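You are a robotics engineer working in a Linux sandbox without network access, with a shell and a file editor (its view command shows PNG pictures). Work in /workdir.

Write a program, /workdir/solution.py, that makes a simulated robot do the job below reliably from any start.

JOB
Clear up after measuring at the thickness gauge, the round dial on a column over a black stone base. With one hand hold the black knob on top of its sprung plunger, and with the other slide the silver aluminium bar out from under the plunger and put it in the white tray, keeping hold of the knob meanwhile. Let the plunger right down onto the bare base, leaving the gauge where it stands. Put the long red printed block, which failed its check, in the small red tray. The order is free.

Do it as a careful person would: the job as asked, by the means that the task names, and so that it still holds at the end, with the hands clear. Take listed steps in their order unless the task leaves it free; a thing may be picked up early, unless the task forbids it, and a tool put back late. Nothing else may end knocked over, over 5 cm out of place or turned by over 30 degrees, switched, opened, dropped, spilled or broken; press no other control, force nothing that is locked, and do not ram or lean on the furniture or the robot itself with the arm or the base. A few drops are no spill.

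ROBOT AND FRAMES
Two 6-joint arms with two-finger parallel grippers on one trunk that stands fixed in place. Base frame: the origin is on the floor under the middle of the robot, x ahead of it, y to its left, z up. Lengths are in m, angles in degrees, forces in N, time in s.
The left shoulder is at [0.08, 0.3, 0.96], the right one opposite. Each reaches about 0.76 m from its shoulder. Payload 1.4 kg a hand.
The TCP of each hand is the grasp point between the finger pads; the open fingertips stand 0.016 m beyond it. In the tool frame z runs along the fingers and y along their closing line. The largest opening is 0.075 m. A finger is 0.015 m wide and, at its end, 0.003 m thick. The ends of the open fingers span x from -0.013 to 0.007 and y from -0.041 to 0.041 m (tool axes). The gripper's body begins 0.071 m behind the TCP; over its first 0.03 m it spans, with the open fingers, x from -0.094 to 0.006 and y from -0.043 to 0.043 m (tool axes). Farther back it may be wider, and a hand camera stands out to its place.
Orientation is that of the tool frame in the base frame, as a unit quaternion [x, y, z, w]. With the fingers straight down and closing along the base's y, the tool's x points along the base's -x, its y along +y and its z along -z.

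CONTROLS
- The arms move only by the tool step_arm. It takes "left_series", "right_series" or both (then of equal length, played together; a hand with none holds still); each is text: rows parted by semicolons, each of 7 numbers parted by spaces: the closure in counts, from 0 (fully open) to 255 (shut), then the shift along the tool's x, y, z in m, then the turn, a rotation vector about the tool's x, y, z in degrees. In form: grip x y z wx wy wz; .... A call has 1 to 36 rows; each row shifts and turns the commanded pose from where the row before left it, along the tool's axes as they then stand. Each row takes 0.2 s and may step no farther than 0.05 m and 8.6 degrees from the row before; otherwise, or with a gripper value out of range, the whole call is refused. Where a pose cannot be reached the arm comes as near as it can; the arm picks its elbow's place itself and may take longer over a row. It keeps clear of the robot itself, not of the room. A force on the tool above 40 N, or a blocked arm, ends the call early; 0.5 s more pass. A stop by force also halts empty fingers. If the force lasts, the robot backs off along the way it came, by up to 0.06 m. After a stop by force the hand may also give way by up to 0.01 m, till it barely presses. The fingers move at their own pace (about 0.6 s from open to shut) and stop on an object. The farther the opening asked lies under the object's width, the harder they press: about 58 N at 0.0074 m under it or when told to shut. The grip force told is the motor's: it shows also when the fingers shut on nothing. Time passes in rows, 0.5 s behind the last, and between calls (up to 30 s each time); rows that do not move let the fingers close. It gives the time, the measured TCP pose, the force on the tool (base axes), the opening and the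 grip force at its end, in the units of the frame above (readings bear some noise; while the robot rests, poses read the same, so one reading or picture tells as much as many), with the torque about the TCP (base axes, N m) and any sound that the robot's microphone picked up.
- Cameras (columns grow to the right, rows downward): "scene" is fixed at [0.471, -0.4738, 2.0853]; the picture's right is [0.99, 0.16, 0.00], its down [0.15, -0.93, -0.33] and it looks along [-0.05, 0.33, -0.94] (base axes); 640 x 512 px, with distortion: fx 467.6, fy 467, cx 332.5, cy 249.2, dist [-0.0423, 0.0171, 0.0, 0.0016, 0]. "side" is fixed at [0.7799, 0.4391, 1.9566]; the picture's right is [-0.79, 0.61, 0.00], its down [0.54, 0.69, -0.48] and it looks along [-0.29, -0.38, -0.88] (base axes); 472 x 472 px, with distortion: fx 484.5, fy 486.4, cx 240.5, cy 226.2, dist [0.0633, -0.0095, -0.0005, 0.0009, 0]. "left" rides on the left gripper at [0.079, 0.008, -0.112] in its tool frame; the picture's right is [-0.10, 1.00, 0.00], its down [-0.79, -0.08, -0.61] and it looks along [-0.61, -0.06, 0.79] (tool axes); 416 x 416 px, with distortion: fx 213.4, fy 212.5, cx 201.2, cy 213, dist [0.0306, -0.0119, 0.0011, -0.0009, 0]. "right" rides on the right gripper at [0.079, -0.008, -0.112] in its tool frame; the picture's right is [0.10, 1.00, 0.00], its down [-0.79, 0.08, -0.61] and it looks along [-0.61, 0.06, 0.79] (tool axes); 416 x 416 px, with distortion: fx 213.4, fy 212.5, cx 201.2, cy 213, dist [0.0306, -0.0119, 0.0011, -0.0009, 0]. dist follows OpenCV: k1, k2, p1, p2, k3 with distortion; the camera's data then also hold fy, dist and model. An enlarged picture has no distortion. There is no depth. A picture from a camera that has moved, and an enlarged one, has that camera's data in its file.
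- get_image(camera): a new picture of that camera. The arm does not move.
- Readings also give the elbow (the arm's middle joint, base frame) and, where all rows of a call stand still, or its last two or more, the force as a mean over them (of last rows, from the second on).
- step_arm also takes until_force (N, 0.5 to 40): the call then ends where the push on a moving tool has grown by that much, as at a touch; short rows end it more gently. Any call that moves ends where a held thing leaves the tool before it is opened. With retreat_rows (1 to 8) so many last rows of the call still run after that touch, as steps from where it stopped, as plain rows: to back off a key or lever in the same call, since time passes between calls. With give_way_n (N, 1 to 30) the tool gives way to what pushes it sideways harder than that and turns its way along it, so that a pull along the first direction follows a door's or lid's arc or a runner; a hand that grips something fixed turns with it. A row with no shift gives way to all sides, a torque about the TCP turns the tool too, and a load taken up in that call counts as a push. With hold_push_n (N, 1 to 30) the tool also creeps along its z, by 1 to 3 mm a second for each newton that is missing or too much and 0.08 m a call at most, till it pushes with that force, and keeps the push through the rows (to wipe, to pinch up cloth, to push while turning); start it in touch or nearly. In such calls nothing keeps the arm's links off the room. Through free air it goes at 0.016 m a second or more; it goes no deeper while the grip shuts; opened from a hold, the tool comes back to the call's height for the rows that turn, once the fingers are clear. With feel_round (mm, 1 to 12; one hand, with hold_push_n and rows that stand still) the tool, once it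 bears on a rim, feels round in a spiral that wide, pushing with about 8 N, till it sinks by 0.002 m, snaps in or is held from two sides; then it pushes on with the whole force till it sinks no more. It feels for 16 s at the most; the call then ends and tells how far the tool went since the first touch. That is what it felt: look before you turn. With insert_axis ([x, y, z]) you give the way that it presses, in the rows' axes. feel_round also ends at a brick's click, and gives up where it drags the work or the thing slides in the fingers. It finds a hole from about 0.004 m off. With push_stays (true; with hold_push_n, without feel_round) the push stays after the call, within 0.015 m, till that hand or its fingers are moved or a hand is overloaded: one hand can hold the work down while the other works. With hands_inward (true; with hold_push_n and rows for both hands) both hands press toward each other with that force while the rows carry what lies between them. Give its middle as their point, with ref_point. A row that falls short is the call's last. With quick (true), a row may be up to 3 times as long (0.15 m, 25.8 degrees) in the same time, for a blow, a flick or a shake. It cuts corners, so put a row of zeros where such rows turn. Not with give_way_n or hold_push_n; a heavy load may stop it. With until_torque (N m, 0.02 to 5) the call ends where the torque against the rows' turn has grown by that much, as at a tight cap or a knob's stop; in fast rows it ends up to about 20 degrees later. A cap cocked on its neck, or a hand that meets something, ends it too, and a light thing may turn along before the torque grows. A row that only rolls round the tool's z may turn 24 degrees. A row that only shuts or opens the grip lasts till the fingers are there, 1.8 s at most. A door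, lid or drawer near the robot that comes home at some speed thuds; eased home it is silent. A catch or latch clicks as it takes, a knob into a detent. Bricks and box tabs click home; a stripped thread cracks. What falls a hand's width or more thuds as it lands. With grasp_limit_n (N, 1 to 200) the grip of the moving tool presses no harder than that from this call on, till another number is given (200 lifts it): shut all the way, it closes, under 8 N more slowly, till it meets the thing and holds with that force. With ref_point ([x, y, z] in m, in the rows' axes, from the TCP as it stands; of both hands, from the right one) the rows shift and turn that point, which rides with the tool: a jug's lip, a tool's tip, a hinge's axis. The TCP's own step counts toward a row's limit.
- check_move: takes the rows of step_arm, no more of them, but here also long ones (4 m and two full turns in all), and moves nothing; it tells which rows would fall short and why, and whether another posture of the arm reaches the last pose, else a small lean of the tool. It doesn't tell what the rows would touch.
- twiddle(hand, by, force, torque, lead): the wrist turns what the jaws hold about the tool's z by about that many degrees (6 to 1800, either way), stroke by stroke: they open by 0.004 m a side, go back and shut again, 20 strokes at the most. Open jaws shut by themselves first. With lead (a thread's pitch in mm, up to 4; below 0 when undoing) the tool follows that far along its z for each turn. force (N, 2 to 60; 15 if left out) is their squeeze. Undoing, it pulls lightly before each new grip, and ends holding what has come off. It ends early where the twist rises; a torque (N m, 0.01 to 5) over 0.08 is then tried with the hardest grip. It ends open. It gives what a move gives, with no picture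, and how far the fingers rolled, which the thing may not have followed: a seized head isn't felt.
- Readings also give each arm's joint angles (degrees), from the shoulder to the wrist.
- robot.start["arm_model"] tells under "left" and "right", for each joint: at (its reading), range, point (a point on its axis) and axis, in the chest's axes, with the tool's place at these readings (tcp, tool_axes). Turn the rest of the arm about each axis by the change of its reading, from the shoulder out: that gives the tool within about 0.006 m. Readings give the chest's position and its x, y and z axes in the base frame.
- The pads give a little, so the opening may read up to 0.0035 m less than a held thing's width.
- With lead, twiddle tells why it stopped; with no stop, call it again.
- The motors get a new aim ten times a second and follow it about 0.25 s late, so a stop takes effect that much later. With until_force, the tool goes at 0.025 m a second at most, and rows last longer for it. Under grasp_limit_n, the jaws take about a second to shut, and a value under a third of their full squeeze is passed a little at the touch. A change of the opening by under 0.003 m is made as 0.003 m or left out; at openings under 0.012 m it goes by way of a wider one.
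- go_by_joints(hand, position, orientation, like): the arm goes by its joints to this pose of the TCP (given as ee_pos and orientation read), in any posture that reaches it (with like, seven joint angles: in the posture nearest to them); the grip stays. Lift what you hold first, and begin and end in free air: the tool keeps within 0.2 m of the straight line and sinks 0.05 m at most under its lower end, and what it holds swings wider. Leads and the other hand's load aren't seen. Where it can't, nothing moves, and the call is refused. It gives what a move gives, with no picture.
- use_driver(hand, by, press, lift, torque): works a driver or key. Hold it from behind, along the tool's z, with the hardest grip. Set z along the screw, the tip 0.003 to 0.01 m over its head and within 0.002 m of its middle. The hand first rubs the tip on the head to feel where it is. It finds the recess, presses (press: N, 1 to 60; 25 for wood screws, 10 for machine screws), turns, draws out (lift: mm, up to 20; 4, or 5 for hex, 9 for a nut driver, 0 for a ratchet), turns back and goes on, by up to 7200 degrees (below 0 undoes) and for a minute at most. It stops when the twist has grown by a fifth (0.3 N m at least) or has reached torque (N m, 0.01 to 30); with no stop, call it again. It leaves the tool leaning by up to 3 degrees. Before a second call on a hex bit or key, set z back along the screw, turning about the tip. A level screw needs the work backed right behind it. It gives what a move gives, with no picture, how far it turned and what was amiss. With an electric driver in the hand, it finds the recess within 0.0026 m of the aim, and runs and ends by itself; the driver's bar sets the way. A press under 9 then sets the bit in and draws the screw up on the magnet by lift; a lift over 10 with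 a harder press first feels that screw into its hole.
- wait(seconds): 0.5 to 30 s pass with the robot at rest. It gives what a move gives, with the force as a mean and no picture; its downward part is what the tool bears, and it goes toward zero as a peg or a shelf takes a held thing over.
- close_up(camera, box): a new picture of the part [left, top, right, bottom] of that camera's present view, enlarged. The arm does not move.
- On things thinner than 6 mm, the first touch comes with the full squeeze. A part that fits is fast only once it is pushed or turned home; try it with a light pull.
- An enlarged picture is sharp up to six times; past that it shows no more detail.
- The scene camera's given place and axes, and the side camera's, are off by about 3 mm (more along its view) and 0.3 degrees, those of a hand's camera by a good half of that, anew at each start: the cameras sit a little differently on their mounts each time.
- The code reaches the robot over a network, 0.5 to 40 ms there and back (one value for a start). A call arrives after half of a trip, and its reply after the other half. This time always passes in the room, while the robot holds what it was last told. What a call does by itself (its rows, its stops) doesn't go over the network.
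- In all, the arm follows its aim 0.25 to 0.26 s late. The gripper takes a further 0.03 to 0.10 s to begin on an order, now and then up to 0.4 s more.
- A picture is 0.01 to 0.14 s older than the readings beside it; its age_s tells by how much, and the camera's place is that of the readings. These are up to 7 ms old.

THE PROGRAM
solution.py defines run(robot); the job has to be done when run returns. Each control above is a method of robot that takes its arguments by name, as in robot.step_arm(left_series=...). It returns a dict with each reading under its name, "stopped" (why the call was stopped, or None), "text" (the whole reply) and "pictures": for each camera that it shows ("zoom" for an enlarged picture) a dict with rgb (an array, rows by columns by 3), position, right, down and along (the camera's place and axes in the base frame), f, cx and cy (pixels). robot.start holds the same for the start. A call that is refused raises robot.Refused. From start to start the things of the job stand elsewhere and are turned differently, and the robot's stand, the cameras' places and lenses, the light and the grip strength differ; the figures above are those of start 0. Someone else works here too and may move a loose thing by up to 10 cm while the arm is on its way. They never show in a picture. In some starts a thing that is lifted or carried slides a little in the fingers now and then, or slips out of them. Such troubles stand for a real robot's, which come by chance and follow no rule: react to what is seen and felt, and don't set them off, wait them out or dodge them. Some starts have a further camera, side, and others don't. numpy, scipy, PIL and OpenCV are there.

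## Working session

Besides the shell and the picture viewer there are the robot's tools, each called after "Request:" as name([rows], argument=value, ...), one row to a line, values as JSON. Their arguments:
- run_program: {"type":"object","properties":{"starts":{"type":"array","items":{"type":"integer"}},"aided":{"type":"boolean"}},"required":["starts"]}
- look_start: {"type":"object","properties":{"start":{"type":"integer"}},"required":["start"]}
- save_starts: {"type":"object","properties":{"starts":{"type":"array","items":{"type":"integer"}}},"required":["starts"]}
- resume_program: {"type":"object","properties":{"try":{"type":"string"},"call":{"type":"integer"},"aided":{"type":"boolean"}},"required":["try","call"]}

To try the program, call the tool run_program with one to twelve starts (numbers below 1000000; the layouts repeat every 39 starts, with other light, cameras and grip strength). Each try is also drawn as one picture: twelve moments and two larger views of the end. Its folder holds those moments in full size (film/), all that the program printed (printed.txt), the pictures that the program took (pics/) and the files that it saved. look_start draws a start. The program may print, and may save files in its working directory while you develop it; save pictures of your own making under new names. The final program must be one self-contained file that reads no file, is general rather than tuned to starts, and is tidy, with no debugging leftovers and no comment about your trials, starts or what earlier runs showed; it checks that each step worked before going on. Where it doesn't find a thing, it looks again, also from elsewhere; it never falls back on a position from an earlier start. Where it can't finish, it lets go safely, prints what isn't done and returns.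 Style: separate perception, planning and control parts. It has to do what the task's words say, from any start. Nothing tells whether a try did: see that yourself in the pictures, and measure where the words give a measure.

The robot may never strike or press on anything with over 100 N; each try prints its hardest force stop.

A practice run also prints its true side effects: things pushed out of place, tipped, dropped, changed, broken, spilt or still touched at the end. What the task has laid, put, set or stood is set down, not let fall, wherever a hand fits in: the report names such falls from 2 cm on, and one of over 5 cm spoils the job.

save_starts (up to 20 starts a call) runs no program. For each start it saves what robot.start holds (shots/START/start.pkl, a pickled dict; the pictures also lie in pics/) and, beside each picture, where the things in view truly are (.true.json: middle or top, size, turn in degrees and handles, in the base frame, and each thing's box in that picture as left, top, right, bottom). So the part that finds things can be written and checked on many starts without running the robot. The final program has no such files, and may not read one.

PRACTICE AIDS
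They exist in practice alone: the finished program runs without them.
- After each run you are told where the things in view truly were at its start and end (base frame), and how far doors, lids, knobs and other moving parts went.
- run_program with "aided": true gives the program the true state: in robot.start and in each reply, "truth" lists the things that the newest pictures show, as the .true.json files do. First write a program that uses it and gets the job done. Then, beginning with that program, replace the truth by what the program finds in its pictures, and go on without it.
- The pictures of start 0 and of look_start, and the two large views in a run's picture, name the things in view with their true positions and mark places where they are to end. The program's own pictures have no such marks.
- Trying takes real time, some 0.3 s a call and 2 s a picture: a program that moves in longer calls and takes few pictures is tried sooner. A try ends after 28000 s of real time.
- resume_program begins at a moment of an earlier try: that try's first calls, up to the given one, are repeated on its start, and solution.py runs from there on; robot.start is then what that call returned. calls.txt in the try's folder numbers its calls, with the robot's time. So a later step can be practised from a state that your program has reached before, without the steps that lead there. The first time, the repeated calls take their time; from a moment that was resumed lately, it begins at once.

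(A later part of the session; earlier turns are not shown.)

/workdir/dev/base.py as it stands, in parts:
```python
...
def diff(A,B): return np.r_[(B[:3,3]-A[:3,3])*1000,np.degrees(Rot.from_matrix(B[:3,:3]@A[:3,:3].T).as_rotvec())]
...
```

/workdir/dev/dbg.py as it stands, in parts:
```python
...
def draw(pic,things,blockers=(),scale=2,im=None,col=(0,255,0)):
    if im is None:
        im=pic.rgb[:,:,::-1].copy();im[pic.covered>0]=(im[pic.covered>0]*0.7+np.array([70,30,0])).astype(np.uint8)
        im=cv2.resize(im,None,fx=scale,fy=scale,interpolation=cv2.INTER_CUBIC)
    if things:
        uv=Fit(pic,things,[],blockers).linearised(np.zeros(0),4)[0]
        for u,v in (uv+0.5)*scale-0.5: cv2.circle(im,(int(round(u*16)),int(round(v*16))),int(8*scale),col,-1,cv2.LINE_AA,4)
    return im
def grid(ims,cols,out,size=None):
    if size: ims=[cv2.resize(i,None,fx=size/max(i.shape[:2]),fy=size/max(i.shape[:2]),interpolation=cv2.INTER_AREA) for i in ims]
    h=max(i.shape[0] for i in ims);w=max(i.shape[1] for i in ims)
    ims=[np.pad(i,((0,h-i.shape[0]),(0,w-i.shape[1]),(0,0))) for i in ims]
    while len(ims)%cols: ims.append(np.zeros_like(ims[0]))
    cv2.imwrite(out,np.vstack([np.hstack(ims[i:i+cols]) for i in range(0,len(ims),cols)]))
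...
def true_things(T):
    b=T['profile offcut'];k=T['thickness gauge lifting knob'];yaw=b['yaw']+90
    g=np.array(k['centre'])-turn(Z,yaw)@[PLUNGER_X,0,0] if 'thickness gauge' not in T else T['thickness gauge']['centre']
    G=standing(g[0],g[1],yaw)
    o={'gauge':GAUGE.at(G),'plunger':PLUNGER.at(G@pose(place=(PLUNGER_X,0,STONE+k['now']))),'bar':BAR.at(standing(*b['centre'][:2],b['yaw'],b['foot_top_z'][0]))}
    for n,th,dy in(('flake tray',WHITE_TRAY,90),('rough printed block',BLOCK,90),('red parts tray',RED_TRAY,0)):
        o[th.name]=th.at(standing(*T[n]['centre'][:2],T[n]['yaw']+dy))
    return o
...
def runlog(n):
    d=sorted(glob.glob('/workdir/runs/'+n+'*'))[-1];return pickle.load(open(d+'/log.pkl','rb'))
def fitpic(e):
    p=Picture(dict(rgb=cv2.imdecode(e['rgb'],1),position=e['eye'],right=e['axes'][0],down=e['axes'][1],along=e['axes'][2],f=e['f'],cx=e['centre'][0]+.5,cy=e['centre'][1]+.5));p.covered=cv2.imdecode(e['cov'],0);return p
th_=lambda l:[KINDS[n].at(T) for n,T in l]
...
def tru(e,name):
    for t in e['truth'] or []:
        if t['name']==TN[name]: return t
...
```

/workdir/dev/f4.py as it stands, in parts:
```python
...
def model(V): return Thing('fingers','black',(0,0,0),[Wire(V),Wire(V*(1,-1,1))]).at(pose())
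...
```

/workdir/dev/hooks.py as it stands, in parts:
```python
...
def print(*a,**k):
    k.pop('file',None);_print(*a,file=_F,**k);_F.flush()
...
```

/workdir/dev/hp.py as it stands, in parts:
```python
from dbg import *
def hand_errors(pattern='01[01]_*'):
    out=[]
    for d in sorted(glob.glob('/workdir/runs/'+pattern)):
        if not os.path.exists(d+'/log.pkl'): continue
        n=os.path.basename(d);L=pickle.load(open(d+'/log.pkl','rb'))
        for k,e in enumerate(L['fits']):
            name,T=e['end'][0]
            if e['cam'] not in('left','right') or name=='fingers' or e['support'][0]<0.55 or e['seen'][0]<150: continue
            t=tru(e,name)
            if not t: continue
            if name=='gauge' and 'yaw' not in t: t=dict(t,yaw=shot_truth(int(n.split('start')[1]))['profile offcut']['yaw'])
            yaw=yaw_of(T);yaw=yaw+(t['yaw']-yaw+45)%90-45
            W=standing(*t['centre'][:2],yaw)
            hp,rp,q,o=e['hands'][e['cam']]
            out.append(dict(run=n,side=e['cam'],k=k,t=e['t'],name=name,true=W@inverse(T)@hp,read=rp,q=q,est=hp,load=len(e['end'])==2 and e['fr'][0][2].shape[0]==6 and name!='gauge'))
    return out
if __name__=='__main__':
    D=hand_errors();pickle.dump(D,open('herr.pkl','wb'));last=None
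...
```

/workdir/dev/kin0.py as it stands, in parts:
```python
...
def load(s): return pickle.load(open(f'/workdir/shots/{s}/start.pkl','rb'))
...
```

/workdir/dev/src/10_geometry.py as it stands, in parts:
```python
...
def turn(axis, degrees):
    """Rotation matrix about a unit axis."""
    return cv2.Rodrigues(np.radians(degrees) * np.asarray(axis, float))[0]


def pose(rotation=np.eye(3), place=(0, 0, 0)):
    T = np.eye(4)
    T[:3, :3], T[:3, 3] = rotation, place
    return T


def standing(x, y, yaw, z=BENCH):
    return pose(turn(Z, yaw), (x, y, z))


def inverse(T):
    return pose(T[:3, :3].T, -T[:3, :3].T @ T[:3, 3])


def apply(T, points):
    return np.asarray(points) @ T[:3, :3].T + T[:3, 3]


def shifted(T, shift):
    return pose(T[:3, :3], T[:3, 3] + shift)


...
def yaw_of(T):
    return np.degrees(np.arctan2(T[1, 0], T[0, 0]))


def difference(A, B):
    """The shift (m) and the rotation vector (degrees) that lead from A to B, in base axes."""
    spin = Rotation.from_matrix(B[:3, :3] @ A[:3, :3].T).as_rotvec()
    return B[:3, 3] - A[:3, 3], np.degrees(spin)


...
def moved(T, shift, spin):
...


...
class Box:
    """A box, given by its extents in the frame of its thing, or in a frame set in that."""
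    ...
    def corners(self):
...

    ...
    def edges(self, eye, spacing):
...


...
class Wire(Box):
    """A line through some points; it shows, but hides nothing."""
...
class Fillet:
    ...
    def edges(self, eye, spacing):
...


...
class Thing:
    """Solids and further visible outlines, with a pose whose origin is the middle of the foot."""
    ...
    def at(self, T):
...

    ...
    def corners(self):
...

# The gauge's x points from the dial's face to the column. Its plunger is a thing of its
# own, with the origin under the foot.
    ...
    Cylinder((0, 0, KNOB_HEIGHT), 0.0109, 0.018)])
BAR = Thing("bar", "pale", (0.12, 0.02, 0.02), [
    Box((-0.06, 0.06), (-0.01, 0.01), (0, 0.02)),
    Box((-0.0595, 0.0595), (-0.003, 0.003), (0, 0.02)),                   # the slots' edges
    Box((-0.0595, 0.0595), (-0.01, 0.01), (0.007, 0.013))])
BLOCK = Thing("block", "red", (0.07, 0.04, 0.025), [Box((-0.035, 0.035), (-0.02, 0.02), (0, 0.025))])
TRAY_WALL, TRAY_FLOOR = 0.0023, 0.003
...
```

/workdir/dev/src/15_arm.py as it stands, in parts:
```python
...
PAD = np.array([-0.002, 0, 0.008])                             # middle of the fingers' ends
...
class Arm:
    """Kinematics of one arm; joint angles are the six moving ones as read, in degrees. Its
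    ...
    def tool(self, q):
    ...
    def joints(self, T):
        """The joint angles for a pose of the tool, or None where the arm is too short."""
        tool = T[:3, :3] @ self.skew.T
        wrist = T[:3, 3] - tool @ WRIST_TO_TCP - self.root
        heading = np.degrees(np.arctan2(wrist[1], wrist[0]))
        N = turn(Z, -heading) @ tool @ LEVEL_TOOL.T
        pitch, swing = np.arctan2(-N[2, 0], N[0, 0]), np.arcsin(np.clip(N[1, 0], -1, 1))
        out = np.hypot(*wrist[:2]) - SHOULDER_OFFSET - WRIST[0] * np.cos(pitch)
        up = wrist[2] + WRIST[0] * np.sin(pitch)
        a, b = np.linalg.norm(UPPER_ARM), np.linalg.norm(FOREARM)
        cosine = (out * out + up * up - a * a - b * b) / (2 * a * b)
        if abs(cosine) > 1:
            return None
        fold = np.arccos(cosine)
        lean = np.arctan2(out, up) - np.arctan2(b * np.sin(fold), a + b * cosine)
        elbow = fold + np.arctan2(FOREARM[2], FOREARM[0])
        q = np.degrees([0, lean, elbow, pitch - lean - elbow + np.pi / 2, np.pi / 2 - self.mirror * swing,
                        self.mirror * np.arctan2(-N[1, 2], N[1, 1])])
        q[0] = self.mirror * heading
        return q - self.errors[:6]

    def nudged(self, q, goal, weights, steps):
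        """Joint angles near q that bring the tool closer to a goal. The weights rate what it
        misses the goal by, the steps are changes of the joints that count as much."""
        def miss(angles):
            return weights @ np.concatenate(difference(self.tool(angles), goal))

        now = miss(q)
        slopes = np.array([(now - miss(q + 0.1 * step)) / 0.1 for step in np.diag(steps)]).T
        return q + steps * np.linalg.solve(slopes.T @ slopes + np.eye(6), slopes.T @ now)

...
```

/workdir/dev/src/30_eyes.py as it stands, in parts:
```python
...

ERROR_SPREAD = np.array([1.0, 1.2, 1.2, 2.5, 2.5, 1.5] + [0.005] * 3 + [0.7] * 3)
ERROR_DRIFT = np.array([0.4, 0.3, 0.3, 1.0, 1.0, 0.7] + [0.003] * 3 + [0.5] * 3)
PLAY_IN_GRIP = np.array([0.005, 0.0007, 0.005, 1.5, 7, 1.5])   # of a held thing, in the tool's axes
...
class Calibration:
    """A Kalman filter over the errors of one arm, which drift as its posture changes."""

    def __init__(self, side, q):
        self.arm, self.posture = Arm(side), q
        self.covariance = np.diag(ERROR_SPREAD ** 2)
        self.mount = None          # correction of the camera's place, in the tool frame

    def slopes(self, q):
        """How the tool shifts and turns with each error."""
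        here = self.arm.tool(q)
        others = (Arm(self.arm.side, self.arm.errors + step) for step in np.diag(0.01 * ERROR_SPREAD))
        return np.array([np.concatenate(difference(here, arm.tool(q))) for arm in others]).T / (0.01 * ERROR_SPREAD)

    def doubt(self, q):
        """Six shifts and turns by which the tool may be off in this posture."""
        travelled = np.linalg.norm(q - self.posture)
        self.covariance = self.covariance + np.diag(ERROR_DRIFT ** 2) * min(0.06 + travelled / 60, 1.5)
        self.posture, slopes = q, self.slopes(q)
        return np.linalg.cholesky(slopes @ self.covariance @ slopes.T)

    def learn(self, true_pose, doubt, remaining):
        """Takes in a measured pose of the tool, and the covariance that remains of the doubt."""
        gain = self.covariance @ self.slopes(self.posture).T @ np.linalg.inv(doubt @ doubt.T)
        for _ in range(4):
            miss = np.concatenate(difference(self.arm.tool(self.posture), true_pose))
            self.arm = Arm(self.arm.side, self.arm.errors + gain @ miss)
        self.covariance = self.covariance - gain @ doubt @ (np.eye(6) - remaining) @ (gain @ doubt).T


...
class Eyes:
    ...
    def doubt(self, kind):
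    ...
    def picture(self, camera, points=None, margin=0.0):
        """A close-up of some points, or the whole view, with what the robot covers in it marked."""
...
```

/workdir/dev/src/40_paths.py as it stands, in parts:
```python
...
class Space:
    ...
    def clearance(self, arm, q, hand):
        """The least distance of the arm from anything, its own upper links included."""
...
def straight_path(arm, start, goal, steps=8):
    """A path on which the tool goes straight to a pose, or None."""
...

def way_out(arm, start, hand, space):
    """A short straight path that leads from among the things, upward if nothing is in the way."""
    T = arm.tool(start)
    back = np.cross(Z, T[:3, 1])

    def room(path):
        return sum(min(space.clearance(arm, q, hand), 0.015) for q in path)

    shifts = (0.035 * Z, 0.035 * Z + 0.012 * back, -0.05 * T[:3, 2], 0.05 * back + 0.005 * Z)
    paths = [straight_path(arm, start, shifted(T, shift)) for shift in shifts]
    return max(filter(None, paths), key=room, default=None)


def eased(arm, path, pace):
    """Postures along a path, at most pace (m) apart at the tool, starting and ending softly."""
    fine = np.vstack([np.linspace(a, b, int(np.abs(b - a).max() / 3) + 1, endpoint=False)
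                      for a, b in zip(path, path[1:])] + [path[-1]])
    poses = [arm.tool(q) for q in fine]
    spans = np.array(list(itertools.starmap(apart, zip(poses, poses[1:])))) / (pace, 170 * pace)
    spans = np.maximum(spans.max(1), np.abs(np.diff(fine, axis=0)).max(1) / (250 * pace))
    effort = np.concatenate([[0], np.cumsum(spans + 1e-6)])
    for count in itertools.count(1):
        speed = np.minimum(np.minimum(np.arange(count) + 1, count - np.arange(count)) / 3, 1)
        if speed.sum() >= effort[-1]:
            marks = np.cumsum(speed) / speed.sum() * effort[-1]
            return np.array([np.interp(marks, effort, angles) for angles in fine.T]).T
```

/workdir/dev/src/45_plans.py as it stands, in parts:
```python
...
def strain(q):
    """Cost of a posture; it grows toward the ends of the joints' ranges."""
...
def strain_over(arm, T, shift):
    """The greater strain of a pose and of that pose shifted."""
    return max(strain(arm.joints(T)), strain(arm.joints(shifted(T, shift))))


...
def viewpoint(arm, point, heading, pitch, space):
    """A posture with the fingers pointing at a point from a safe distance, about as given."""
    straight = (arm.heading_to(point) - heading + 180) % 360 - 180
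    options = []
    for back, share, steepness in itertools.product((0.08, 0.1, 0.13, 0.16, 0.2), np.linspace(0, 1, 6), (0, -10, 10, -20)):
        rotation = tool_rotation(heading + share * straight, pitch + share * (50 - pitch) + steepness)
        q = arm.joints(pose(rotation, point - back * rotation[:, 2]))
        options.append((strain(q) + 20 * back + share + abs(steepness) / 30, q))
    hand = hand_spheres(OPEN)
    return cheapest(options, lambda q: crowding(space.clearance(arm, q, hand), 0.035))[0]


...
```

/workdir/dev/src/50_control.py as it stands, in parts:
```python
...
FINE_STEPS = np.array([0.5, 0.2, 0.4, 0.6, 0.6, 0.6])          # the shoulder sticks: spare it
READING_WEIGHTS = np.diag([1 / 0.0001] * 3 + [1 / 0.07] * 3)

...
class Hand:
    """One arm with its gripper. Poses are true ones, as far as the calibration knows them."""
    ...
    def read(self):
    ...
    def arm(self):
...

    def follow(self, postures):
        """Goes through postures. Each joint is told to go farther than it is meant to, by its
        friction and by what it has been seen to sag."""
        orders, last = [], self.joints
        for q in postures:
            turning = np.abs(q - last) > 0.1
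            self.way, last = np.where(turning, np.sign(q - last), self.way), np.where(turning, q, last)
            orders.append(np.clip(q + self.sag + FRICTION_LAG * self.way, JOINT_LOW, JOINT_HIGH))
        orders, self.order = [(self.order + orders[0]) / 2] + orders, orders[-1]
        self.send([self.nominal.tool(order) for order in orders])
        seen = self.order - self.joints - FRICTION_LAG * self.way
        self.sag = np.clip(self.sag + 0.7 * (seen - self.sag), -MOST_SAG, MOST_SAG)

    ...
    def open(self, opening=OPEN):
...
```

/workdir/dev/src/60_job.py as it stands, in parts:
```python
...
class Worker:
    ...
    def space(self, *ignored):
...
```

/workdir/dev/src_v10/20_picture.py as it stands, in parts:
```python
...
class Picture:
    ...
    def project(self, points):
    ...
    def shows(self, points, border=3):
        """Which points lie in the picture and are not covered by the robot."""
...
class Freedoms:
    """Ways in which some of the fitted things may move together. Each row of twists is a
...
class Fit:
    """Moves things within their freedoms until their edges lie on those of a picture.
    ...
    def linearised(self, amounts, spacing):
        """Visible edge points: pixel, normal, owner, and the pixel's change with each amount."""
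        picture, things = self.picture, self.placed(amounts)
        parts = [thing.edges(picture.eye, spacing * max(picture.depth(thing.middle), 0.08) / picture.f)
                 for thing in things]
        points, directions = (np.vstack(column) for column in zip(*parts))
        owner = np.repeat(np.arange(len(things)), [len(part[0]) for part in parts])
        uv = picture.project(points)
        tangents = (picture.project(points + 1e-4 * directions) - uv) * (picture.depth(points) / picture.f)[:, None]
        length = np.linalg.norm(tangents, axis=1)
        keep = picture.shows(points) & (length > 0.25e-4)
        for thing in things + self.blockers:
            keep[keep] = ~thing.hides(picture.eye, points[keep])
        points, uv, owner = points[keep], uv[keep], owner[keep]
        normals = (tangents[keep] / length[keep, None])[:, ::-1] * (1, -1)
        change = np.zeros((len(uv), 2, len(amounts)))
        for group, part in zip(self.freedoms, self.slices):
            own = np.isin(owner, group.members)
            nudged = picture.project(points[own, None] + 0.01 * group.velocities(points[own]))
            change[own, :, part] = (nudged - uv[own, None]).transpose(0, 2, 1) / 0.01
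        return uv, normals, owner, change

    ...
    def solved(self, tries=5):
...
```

View /workdir/view/a.png

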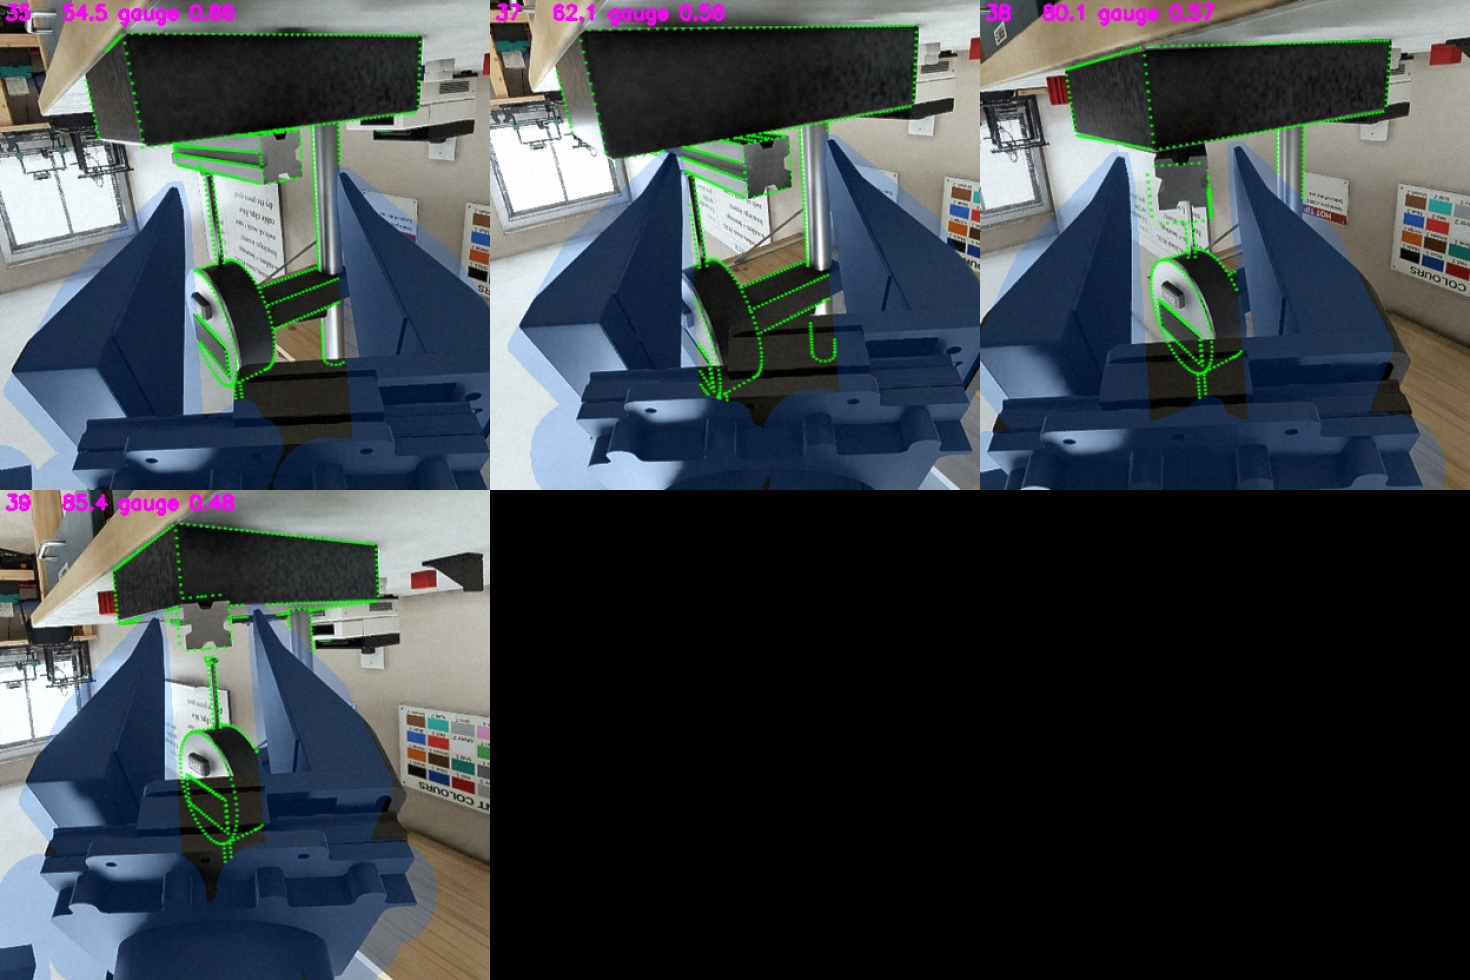

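```bash
cd /workdir/dev; export OMP_NUM_THREADS=1 OPENBLAS_NUM_THREADS=1; cp -r src src_v11; python - <<'E'
import re
def sub(f,a,b,n=1):
    s=open('src/'+f).read();assert s.count(a)>=1,(f,a);assert n==0 or s.count(a)==n,(f,a,s.count(a));open('src/'+f,'w').write(s.replace(a,b))
sub('15_arm.py','''"""The joint angles for a pose of the tool, or None where the arm is too short."""''','''"""The joint angles for a pose of the tool; where the arm is too short, the elbow's is out of range."""''')
sub('15_arm.py','''        if abs(cosine) > 1:
            return None
        fold = np.arccos(cosine)
        lean = np.arctan2(out, up) - np.arctan2(b * np.sin(fold), a + b * cosine)
''','''        fold = np.arccos(np.clip(cosine, -1, 1)) - max(cosine - 1, 0)
        lean = np.arctan2(out, up) - np.arctan2(b * np.sin(fold), a + b * np.cos(fold))
''')
sub('15_arm.py','''    def nudged(self''','''    def link_angles(self, q):
        """The angles at which the links truly stand while the motors read q."""
        return Arm(self.side).joints(self.tool(q))

    def nudged(self''')
sub('30_eyes.py','''ERROR_SPREAD = np.array([1.0, 1.2, 1.2, 2.5, 2.5, 1.5] + [0.005] * 3 + [0.7] * 3)
ERROR_DRIFT = np.array([0.4, 0.3, 0.3, 1.0, 1.0, 0.7] + [0.003] * 3 + [0.5] * 3)''','''ERROR_SPREAD = np.array([0.7, 0.7, 0.5, 3.0, 1.8, 1.8] + [0.0035] * 3 + [0.6] * 3)
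ERROR_DRIFT = np.array([0.3, 0.3, 0.3, 0.8, 0.9, 0.7] + [0.0025] * 3 + [0.4] * 3)''')
sub('30_eyes.py','''    """A Kalman filter over the errors of one arm, which drift as its posture changes."""
''','''    """A Kalman filter over the errors of one arm, which drift as its posture changes. In the first
    posture, q, the shift of the arm makes up for what the joints' offsets do to the TCP."""
''')
sub('30_eyes.py','''        self.covariance = np.diag(ERROR_SPREAD ** 2)
''','''        ties = np.eye(12)
        ties[6:9, :6] = -self.slopes(q)[:3, :6]
        self.covariance = ties @ np.diag(ERROR_SPREAD ** 2) @ ties.T
''')
E
cat > t1.py <<'E'
from dbg import *
import dbg
D=pickle.load(open('herr.pkl','rb'))
G=collections.defaultdict(list)
for e in D:
    sh,sp=difference(e['read'],e['true'])
    if np.linalg.norm(sp)>9 or np.linalg.norm(sh)>0.03: continue
    G[e['run'],e['side']].append(e)
def ev(tie,S,Dr):
    dbg.ERROR_SPREAD,dbg.ERROR_DRIFT=S,Dr;R=[]
    for (r,side),g in G.items():
        c=Calibration(side,np.array([0,26.7,93.2,60,90.4,0]))
        if not tie: c.covariance=np.diag(S**2)
        for i,e in enumerate(g):
            tr=np.linalg.norm(e['q']-c.posture);d=c.doubt(e['q']);m=np.concatenate(difference(c.arm.tool(e['q']),e['true']))
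            R.append((i==0,tr,1000*np.linalg.norm(m[:3]),np.linalg.norm(m[3:]),np.linalg.norm(np.linalg.solve(d,m))))
            N=np.diag([0.001]*3+[0.3]*3)**2;P=d@d.T;K=P@np.linalg.inv(P+N);x=K@m;Pn=P-K@P;di=np.linalg.inv(d)
            c.learn(moved(c.arm.tool(e['q']),x[:3],x[3:]),d,di@Pn@di.T)
    R=np.array(R)
    for n,k in(('first',R[:,0]==1),('far',(R[:,0]==0)&(R[:,1]>30)),('near',(R[:,0]==0)&(R[:,1]<=30))):
        print('  ',n,k.sum(),[np.percentile(R[k,j],[50,90,100]).round(1).tolist() for j in(2,3,4)])
S,Dr=ERROR_SPREAD.copy(),ERROR_DRIFT.copy()
print('old');ev(0,np.array([1.0, 1.2, 1.2, 2.5, 2.5, 1.5] + [0.005] * 3 + [0.7] * 3),np.array([0.4, 0.3, 0.3, 1.0, 1.0, 0.7] + [0.003] * 3 + [0.5] * 3))
print('new');ev(1,S,Dr)
print('new2');ev(1,S,np.array([0.2, 0.2, 0.2, 0.5, 0.8, 0.7] + [0.002] * 3 + [0.6] * 3))
E
python t1.py
```

```text
old
   first 24 [[7.1, 9.1, 24.6], [3.0, 5.2, 6.7], [1.5, 2.5, 2.7]]
   far 60 [[3.6, 8.9, 12.7], [1.1, 2.1, 3.9], [1.2, 2.1, 2.5]]
   near 212 [[1.2, 2.8, 12.8], [0.2, 0.7, 1.7], [0.9, 1.6, 4.9]]
new
   first 24 [[7.1, 9.1, 24.6], [3.0, 5.2, 6.7], [1.5, 2.2, 2.5]]
   far 60 [[4.0, 7.9, 12.7], [1.0, 2.0, 2.8], [1.3, 2.5, 2.9]]
   near 212 [[1.2, 2.8, 12.8], [0.2, 0.7, 1.7], [1.0, 1.9, 5.3]]
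new2
   first 24 [[7.1, 9.1, 24.6], [3.0, 5.2, 6.7], [1.7, 2.3, 2.6]]
   far 60 [[4.1, 7.6, 12.8], [0.9, 2.1, 2.7], [1.5, 2.5, 3.3]]
   near 212 [[1.2, 2.7, 12.8], [0.2, 0.7, 1.7], [1.1, 2.1, 6.7]]
```

```bash
cd /workdir/dev; export OMP_NUM_THREADS=1 OPENBLAS_NUM_THREADS=1; cat > ed.py <<'E'
def sub(f,a,b,n=1):
    s=open('/workdir/dev/src/'+f).read();assert s.count(a)>=1,(f,a);assert n==0 or s.count(a)==n,(f,a,s.count(a));open('/workdir/dev/src/'+f,'w').write(s.replace(a,b))
def cut(f,a,b,new):
    s=open('/workdir/dev/src/'+f).read();assert s.count(a)==1,(f,a,s.count(a));i=s.index(a);j=s.index(b,i+len(a)) if b else len(s);open('/workdir/dev/src/'+f,'w').write(s[:i]+new+s[j:])
E
python - <<'E'
from ed import *
sub('45_plans.py','''    """The greater strain of a pose and of that pose shifted."""
    return max(strain(arm.joints(T)), strain(arm.joints(shifted(T, shift))))''','''    """The greatest strain on motors or links in a pose and in that pose shifted."""
    return max(strain(model.joints(place)) for model in (arm, Arm(arm.side)) for place in (T, shifted(T, shift)))''')
sub('45_plans.py','''        q = arm.joints(pose(rotation, point - back * rotation[:, 2]))
        options.append((strain(q) + 20 * back + share + abs(steepness) / 30, q))''','''        T = pose(rotation, point - back * rotation[:, 2])
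        options.append((strain_over(arm, T, 0.01 * Z) + 20 * back + share + abs(steepness) / 30, arm.joints(T)))''')
sub('50_control.py','''READING_WEIGHTS =''','''OFFSET_PACE = 0.8                                              # degrees a row; see Hand.paced
READING_WEIGHTS =''')
sub('50_control.py','''    def follow(self, postures):''','''    def paced(self, postures):
        """Puts in further postures where the offsets between links and motors change quickly, as
        they do near a stretched elbow: they follow slowly, and till then the tool is astray."""
        postures = [self.joints, *postures]
        changes = np.abs(np.diff([self.arm.link_angles(q) - q for q in postures], axis=0)).max(1)
        return np.vstack([np.linspace(a, b, int(change / OFFSET_PACE) + 2)[1:]
                          for a, b, change in zip(postures, postures[1:], changes)])

    def follow(self, postures):''')
sub('50_control.py','''        for q in postures:
            turning''','''        for q in self.paced(postures):
            turning''')
cut('40_paths.py','def way_out(','def eased(','''def way_out(arm, start, hand, space):
    """A short path that leads from among the things, upward if nothing is in the way."""
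    T = arm.tool(start)
    back = np.cross(Z, T[:3, 1])

    def room(path):
        return sum(min(space.clearance(arm, q, hand), 0.015) for q in path)

    shifts = (0.035 * Z, 0.035 * Z + 0.012 * back, -0.05 * T[:3, 2], 0.05 * back + 0.005 * Z)
    paths = [straight_path(arm, start, shifted(T, shift)) for shift in shifts]
    turns = ((0, -4, 0, 0, 0, 0), (-5, -1, 0, 0, 0, 0), (5, -1, 0, 0, 0, 0), (0, -11, 17, -6, 0, 0))
    paths += [list(np.linspace(start, start + turns_, 9)) for turns_ in turns]
    return max(filter(None, paths), key=room)


''')
sub('40_paths.py','''    turns = ((0, -4, 0, 0, 0, 0), (-5, -1, 0, 0, 0, 0), (5, -1, 0, 0, 0, 0), (0, -11, 17, -6, 0, 0))
    paths += [list(np.linspace(start, start + turns_, 9)) for turns_ in turns]
''','''    swings = ((0, -4, 0, 0, 0, 0), (-5, -1, 0, 0, 0, 0), (5, -1, 0, 0, 0, 0), (0, -11, 17, -6, 0, 0))
    paths += [list(np.linspace(start, start + swing, 9)) for swing in swings]
''')
# the bar
cut('10_geometry.py','BAR = Thing(','BLOCK = Thing','''BAR = slotted_bar(0.12, 0.02)
''')
sub('10_geometry.py','''# The gauge's x points''','''def slotted_bar(length, width):
    """A square bar with a tapering slot along each side."""
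    end, half = length / 2, width / 2
    side = half * np.array([(0, -1, 1), (0, -0.355, 1), (0, -0.2, 0.7), (0, 0.2, 0.7), (0, 0.355, 1)])
    profile = np.vstack([side @ turn(X, 90 * k) for k in range(4)]) + half * Z
    outlines = [Wire(np.vstack([profile, profile[:1]]) + x * X) for x in (-end, end)]
    outlines += [Wire([point - end * X, point + end * X]) for k, point in enumerate(profile) if k % 5 not in (2, 3)]
    return Thing("bar", "pale", (length, width, width), [Box((-end, end), (-half, half), (0, width), False)], outlines)


# The gauge's x points''')
E
cat > t1.py <<'E'
from dbg import *
print(BAR.outlines[0].points*1000)
t=time.time()
for i in range(100): BAR.at(pose()).edges(Z,0.001)
print(time.time()-t)
E
python t1.py
```

```text
[[-60.   -10.    20.  ]
 [-60.    -3.55  20.  ]
 [-60.    -2.    17.  ]
 [-60.     2.    17.  ]
 [-60.     3.55  20.  ]
 [-60.    10.    20.  ]
 [-60.    10.    13.55]
 [-60.     7.    12.  ]
 [-60.     7.     8.  ]
 [-60.    10.     6.45]
 [-60.    10.     0.  ]
 [-60.     3.55   0.  ]
 [-60.     2.     3.  ]
 [-60.    -2.     3.  ]
 [-60.    -3.55   0.  ]
 [-60.   -10.    -0.  ]
 [-60.   -10.     6.45]
 [-60.    -7.     8.  ]
 [-60.    -7.    12.  ]
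 [-60.   -10.    13.55]
 [-60.   -10.    20.  ]]
0.11154961585998535
```

```bash
cd /workdir/dev; export OMP_NUM_THREADS=1 OPENBLAS_NUM_THREADS=1; python - <<'E'
from ed import *
sub('20_picture.py','''        keep = picture.shows(points) & (length > 0.25e-4)
''','''        keep = picture.shows(points) & (np.diff(np.cumsum(np.minimum(length / 0.5e-4, 1)) // 1, prepend=0) > 0)
''')
E
cat > ih.py <<'E'
from dbg import *
def cases(pat='01[01]_*',what=('bar','block')):
    for d in sorted(glob.glob('/workdir/runs/'+pat)):
        if not os.path.exists(d+'/log.pkl'): continue
        F=pickle.load(open(d+'/log.pkl','rb'))['fits'];lt=None
        for k,e in enumerate(F):
            if len(e['end'])==2 and e['fr'][0][0]==[1] and len(e['fr'][0][2])==6 and abs(np.linalg.norm(e['fr'][0][2][4])-1.4)<.01 and e['end'][1][0] in what and e['support'][0]>0.5:
                yield os.path.basename(d),k,e
def err(e,b):
    a=th_(e['end'])[0];ta,tb=tru(e,a.name),tru(e,b.name)
    if not(ta and tb): return np.full(5,np.nan)
    R=e['hands'][e['cam']][0];ax=np.array([np.cross(R[:3,1],Z),R[:3,1],Z])
    W=standing(*ta['centre'][:2],yaw_of(a.pose)+(ta['yaw']-yaw_of(a.pose)+45)%90-45)@inverse(a.pose)
    b=b.at(W@b.pose);h=np.ptp(b.corners()[:,2])
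    return np.r_[1000*ax@(b.middle-tb['centre']),1000*(h-np.ptp(tb['foot_top_z'])),np.degrees(np.arcsin(b.pose[2,0]))]
def evidence(F): return (F.support[0]-0.3)*F.seen[0]
def held(p,load,here,bl):
    def fit(tilt,spread):
        pad=apply(here,PAD);R=turn(here[:3,1],tilt)
        play=np.kron(np.eye(2),here[:3,:3].T)*spread[:,None]
        return Fit(p,[load.at(pose(R,pad-R@pad)@load.pose)],[Freedoms([0],pad,play)],bl).solved()
    fits=[fit(0,np.array([.0015,.0004,.0015,.5,2,.5]))]+[fit(t,np.array([.008,.0005,.008,.7,5,.7])) for t in(0,-10,10,-20,20)]
    return fits
if __name__=='__main__':
    ims=[];seen=collections.Counter()
    for r,k,e in cases(what=(sys.argv[1],)):
        seen[r]+=1
        if seen[r]>(8 if r[-3:] in('118','149') else 2): continue
        p=fitpic(e);load=th_(e['start'])[1];here=e['hands'][e['cam']][0];t=time.time()
        fits=held(p,load,here,[th_(e['end'])[0]]);b=max(fits,key=evidence)
        print(r[4:],k,'prior',np.round(err(e,load)[[0,2,3]]),'best',fits.index(b),np.round(err(e,b.things[0]),1),' '.join('%.2f/%d'%(F.support[0],F.seen[0]) for F in fits),'%.1fs'%(time.time()-t),flush=True)
        im=draw(p,b.things,[th_(e['end'])[0]],1);c=p.project(b.things[0].middle).astype(int);im=np.pad(im,((120,120),(120,120),(0,0)))[np.clip(c[1]-30,0,415):,np.clip(c[0],0,415):][:240,:240].copy();cv2.putText(im,r[9:]+' %d'%k,(2,14),0,.5,(255,0,255),2);ims.append(im)
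    grid(ims[:36],6,'/workdir/view/a.png',240)
E
timeout 570 python ih.py bar
```

```text
start118 60 prior [  5.  12. -11.] best 2 [ -1.3  -0.2   0.4   0.5 -11.1] 0.30/62 0.53/48 0.81/312 0.21/52 0.80/309 0.37/88 0.6s
start118 62 prior [ 6. 14. -6.] best 2 [-1.1  0.4  0.2  0.3 -7.9] 0.28/82 0.71/329 0.72/331 0.29/38 0.71/332 0.28/41 0.7s
start118 64 prior [  4.  17. -17.] best 4 [ 10.6   0.8   6.7 -14.1  -7.6] 0.33/15 0.32/16 0.34/96 0.24/39 0.47/174 0.31/123 0.4s
start118 66 prior [  4.  17. -20.] best 4 [  3.2  -0.5  17.4  -8.3 -11. ] 0.25/15 0.38/82 0.37/106 0.27/85 0.41/125 0.31/127 0.5s
start118 68 prior [ 8. 19. 10.] best 2 [-2.1  0.1  0.5  0.   5.8] 0.21/18 0.33/15 0.63/148 0.34/38 0.54/197 0.40/151 0.4s
start118 70 prior [ 8. 21. -4.] best 2 [-2.   0.8  0.6 -0.1 12.6] 0.40/44 0.38/55 0.62/155 0.55/29 0.31/205 0.40/62 0.5s
start118 72 prior [ 3. 20.  4.] best 4 [-2.1  0.3  1.  -0.  -4.3] 0.29/37 0.68/37 0.83/338 0.44/31 0.83/339 0.28/102 0.6s
start118 74 prior [ 5. 22.  9.] best 2 [-1.3  0.2  0.2 -0.5 -5.4] 0.22/12 0.22/13 0.80/288 0.25/59 0.52/252 0.36/119 0.4s
start122 31 prior [-2.  1.  1.] best 0 [-2.1  0.4  1.3  0.4  7.5] 0.52/57 0.50/58 0.16/54 0.65/28 0.38/107 0.22/78 0.5s
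start122 33 prior [-2.  1.  1.] best 0 [-1.6  0.1  1.1  0.6  5.1] 0.55/65 0.57/61 0.40/59 0.70/35 0.45/92 0.16/109 0.5s
start126 29 prior [-3.  0.  1.] best 1 [-1.8  0.6  0.6  1.   5.4] 0.66/60 0.68/59 0.19/124 0.19/47 0.40/98 0.38/116 0.5s
start126 31 prior [-4.  1.  1.] best 1 [-2.2 -0.3  1.2 -0.3  4.6] 0.52/67 0.56/61 0.23/137 0.40/41 0.42/116 0.38/125 0.5s
start136 33 prior [-2. -1.  0.] best 0 [-1.7  0.1 -0.2  0.9  5.1] 0.62/64 0.61/63 0.51/69 0.74/31 0.19/117 0.51/63 0.5s
start144 29 prior [-2. -0.  1.] best 1 [-2.2  0.1  0.7  0.7  5.9] 0.67/65 0.68/66 0.37/75 0.19/32 0.25/96 0.29/103 0.5s
start144 31 prior [-2.  1. -0.] best 1 [-3.1  1.   0.9  1.1  5.8] 0.59/71 0.65/67 0.38/89 0.57/34 0.27/103 0.24/110 0.6s
start149 41 prior [-22.   3.   3.] best 4 [-13.6   1.6  23.6   4.8 -10.5] 0.29/28 0.35/28 0.37/72 0.41/56 0.48/62 0.20/116 0.5s
start149 43 prior [-21.   3.   2.] best 3 [-23.1   0.6   0.1  13.5  15.5] 0.44/25 0.54/25 0.26/81 0.53/52 0.33/54 0.22/164 0.5s
start149 53 prior [-26.  -1. -22.] best 4 [-15.9   0.3  -2.2   4.6 -15.1] 0.37/103 0.48/119 0.55/191 0.26/34 0.56/185 0.40/49 0.6s
start149 55 prior [-27.   1. -22.] best 2 [ -3.6   1.1   0.5  -1.2 -10.1] 0.35/98 0.48/144 0.77/147 0.30/75 0.69/162 0.39/64 0.6s
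start149 58 prior [-26.   1. -17.] best 1 [-2.8  1.1  0.8 -0.5 -9.5] 0.42/133 0.84/159 0.84/159 0.37/40 0.79/167 0.42/49 0.6s
start149 60 prior [-27.  -3. -22.] best 4 [ -4.    1.7   0.5  -0.3 -16.2] 0.35/130 0.45/117 0.76/142 0.22/59 0.76/143 0.24/30 0.6s
start149 62 prior [-27.  -2. -23.] best 2 [ -2.9   0.4  -0.2  -0.4 -15. ] 0.43/144 0.53/134 0.85/153 0.43/44 0.83/154 0.43/57 0.6s
start149 64 prior [-27.  -2. -23.] best 4 [ -2.7   1.    1.1   0.3 -16.5] 0.38/126 0.49/121 0.56/213 0.28/58 0.77/151 0.31/131 0.6s
start153 47 prior [-1.  0. -2.] best 1 [-1.3 -0.2  0.5 -1.2  6.6] 0.68/57 0.70/55 0.43/40 0.65/31 0.24/96 0.35/68 0.6s
start153 49 prior [-1. -0. -1.] best 1 [-1.7 -0.2  0.2 -0.5  5.5] 0.75/59 0.75/59 0.17/128 0.15/62 0.11/190 0.19/84 0.6s
```

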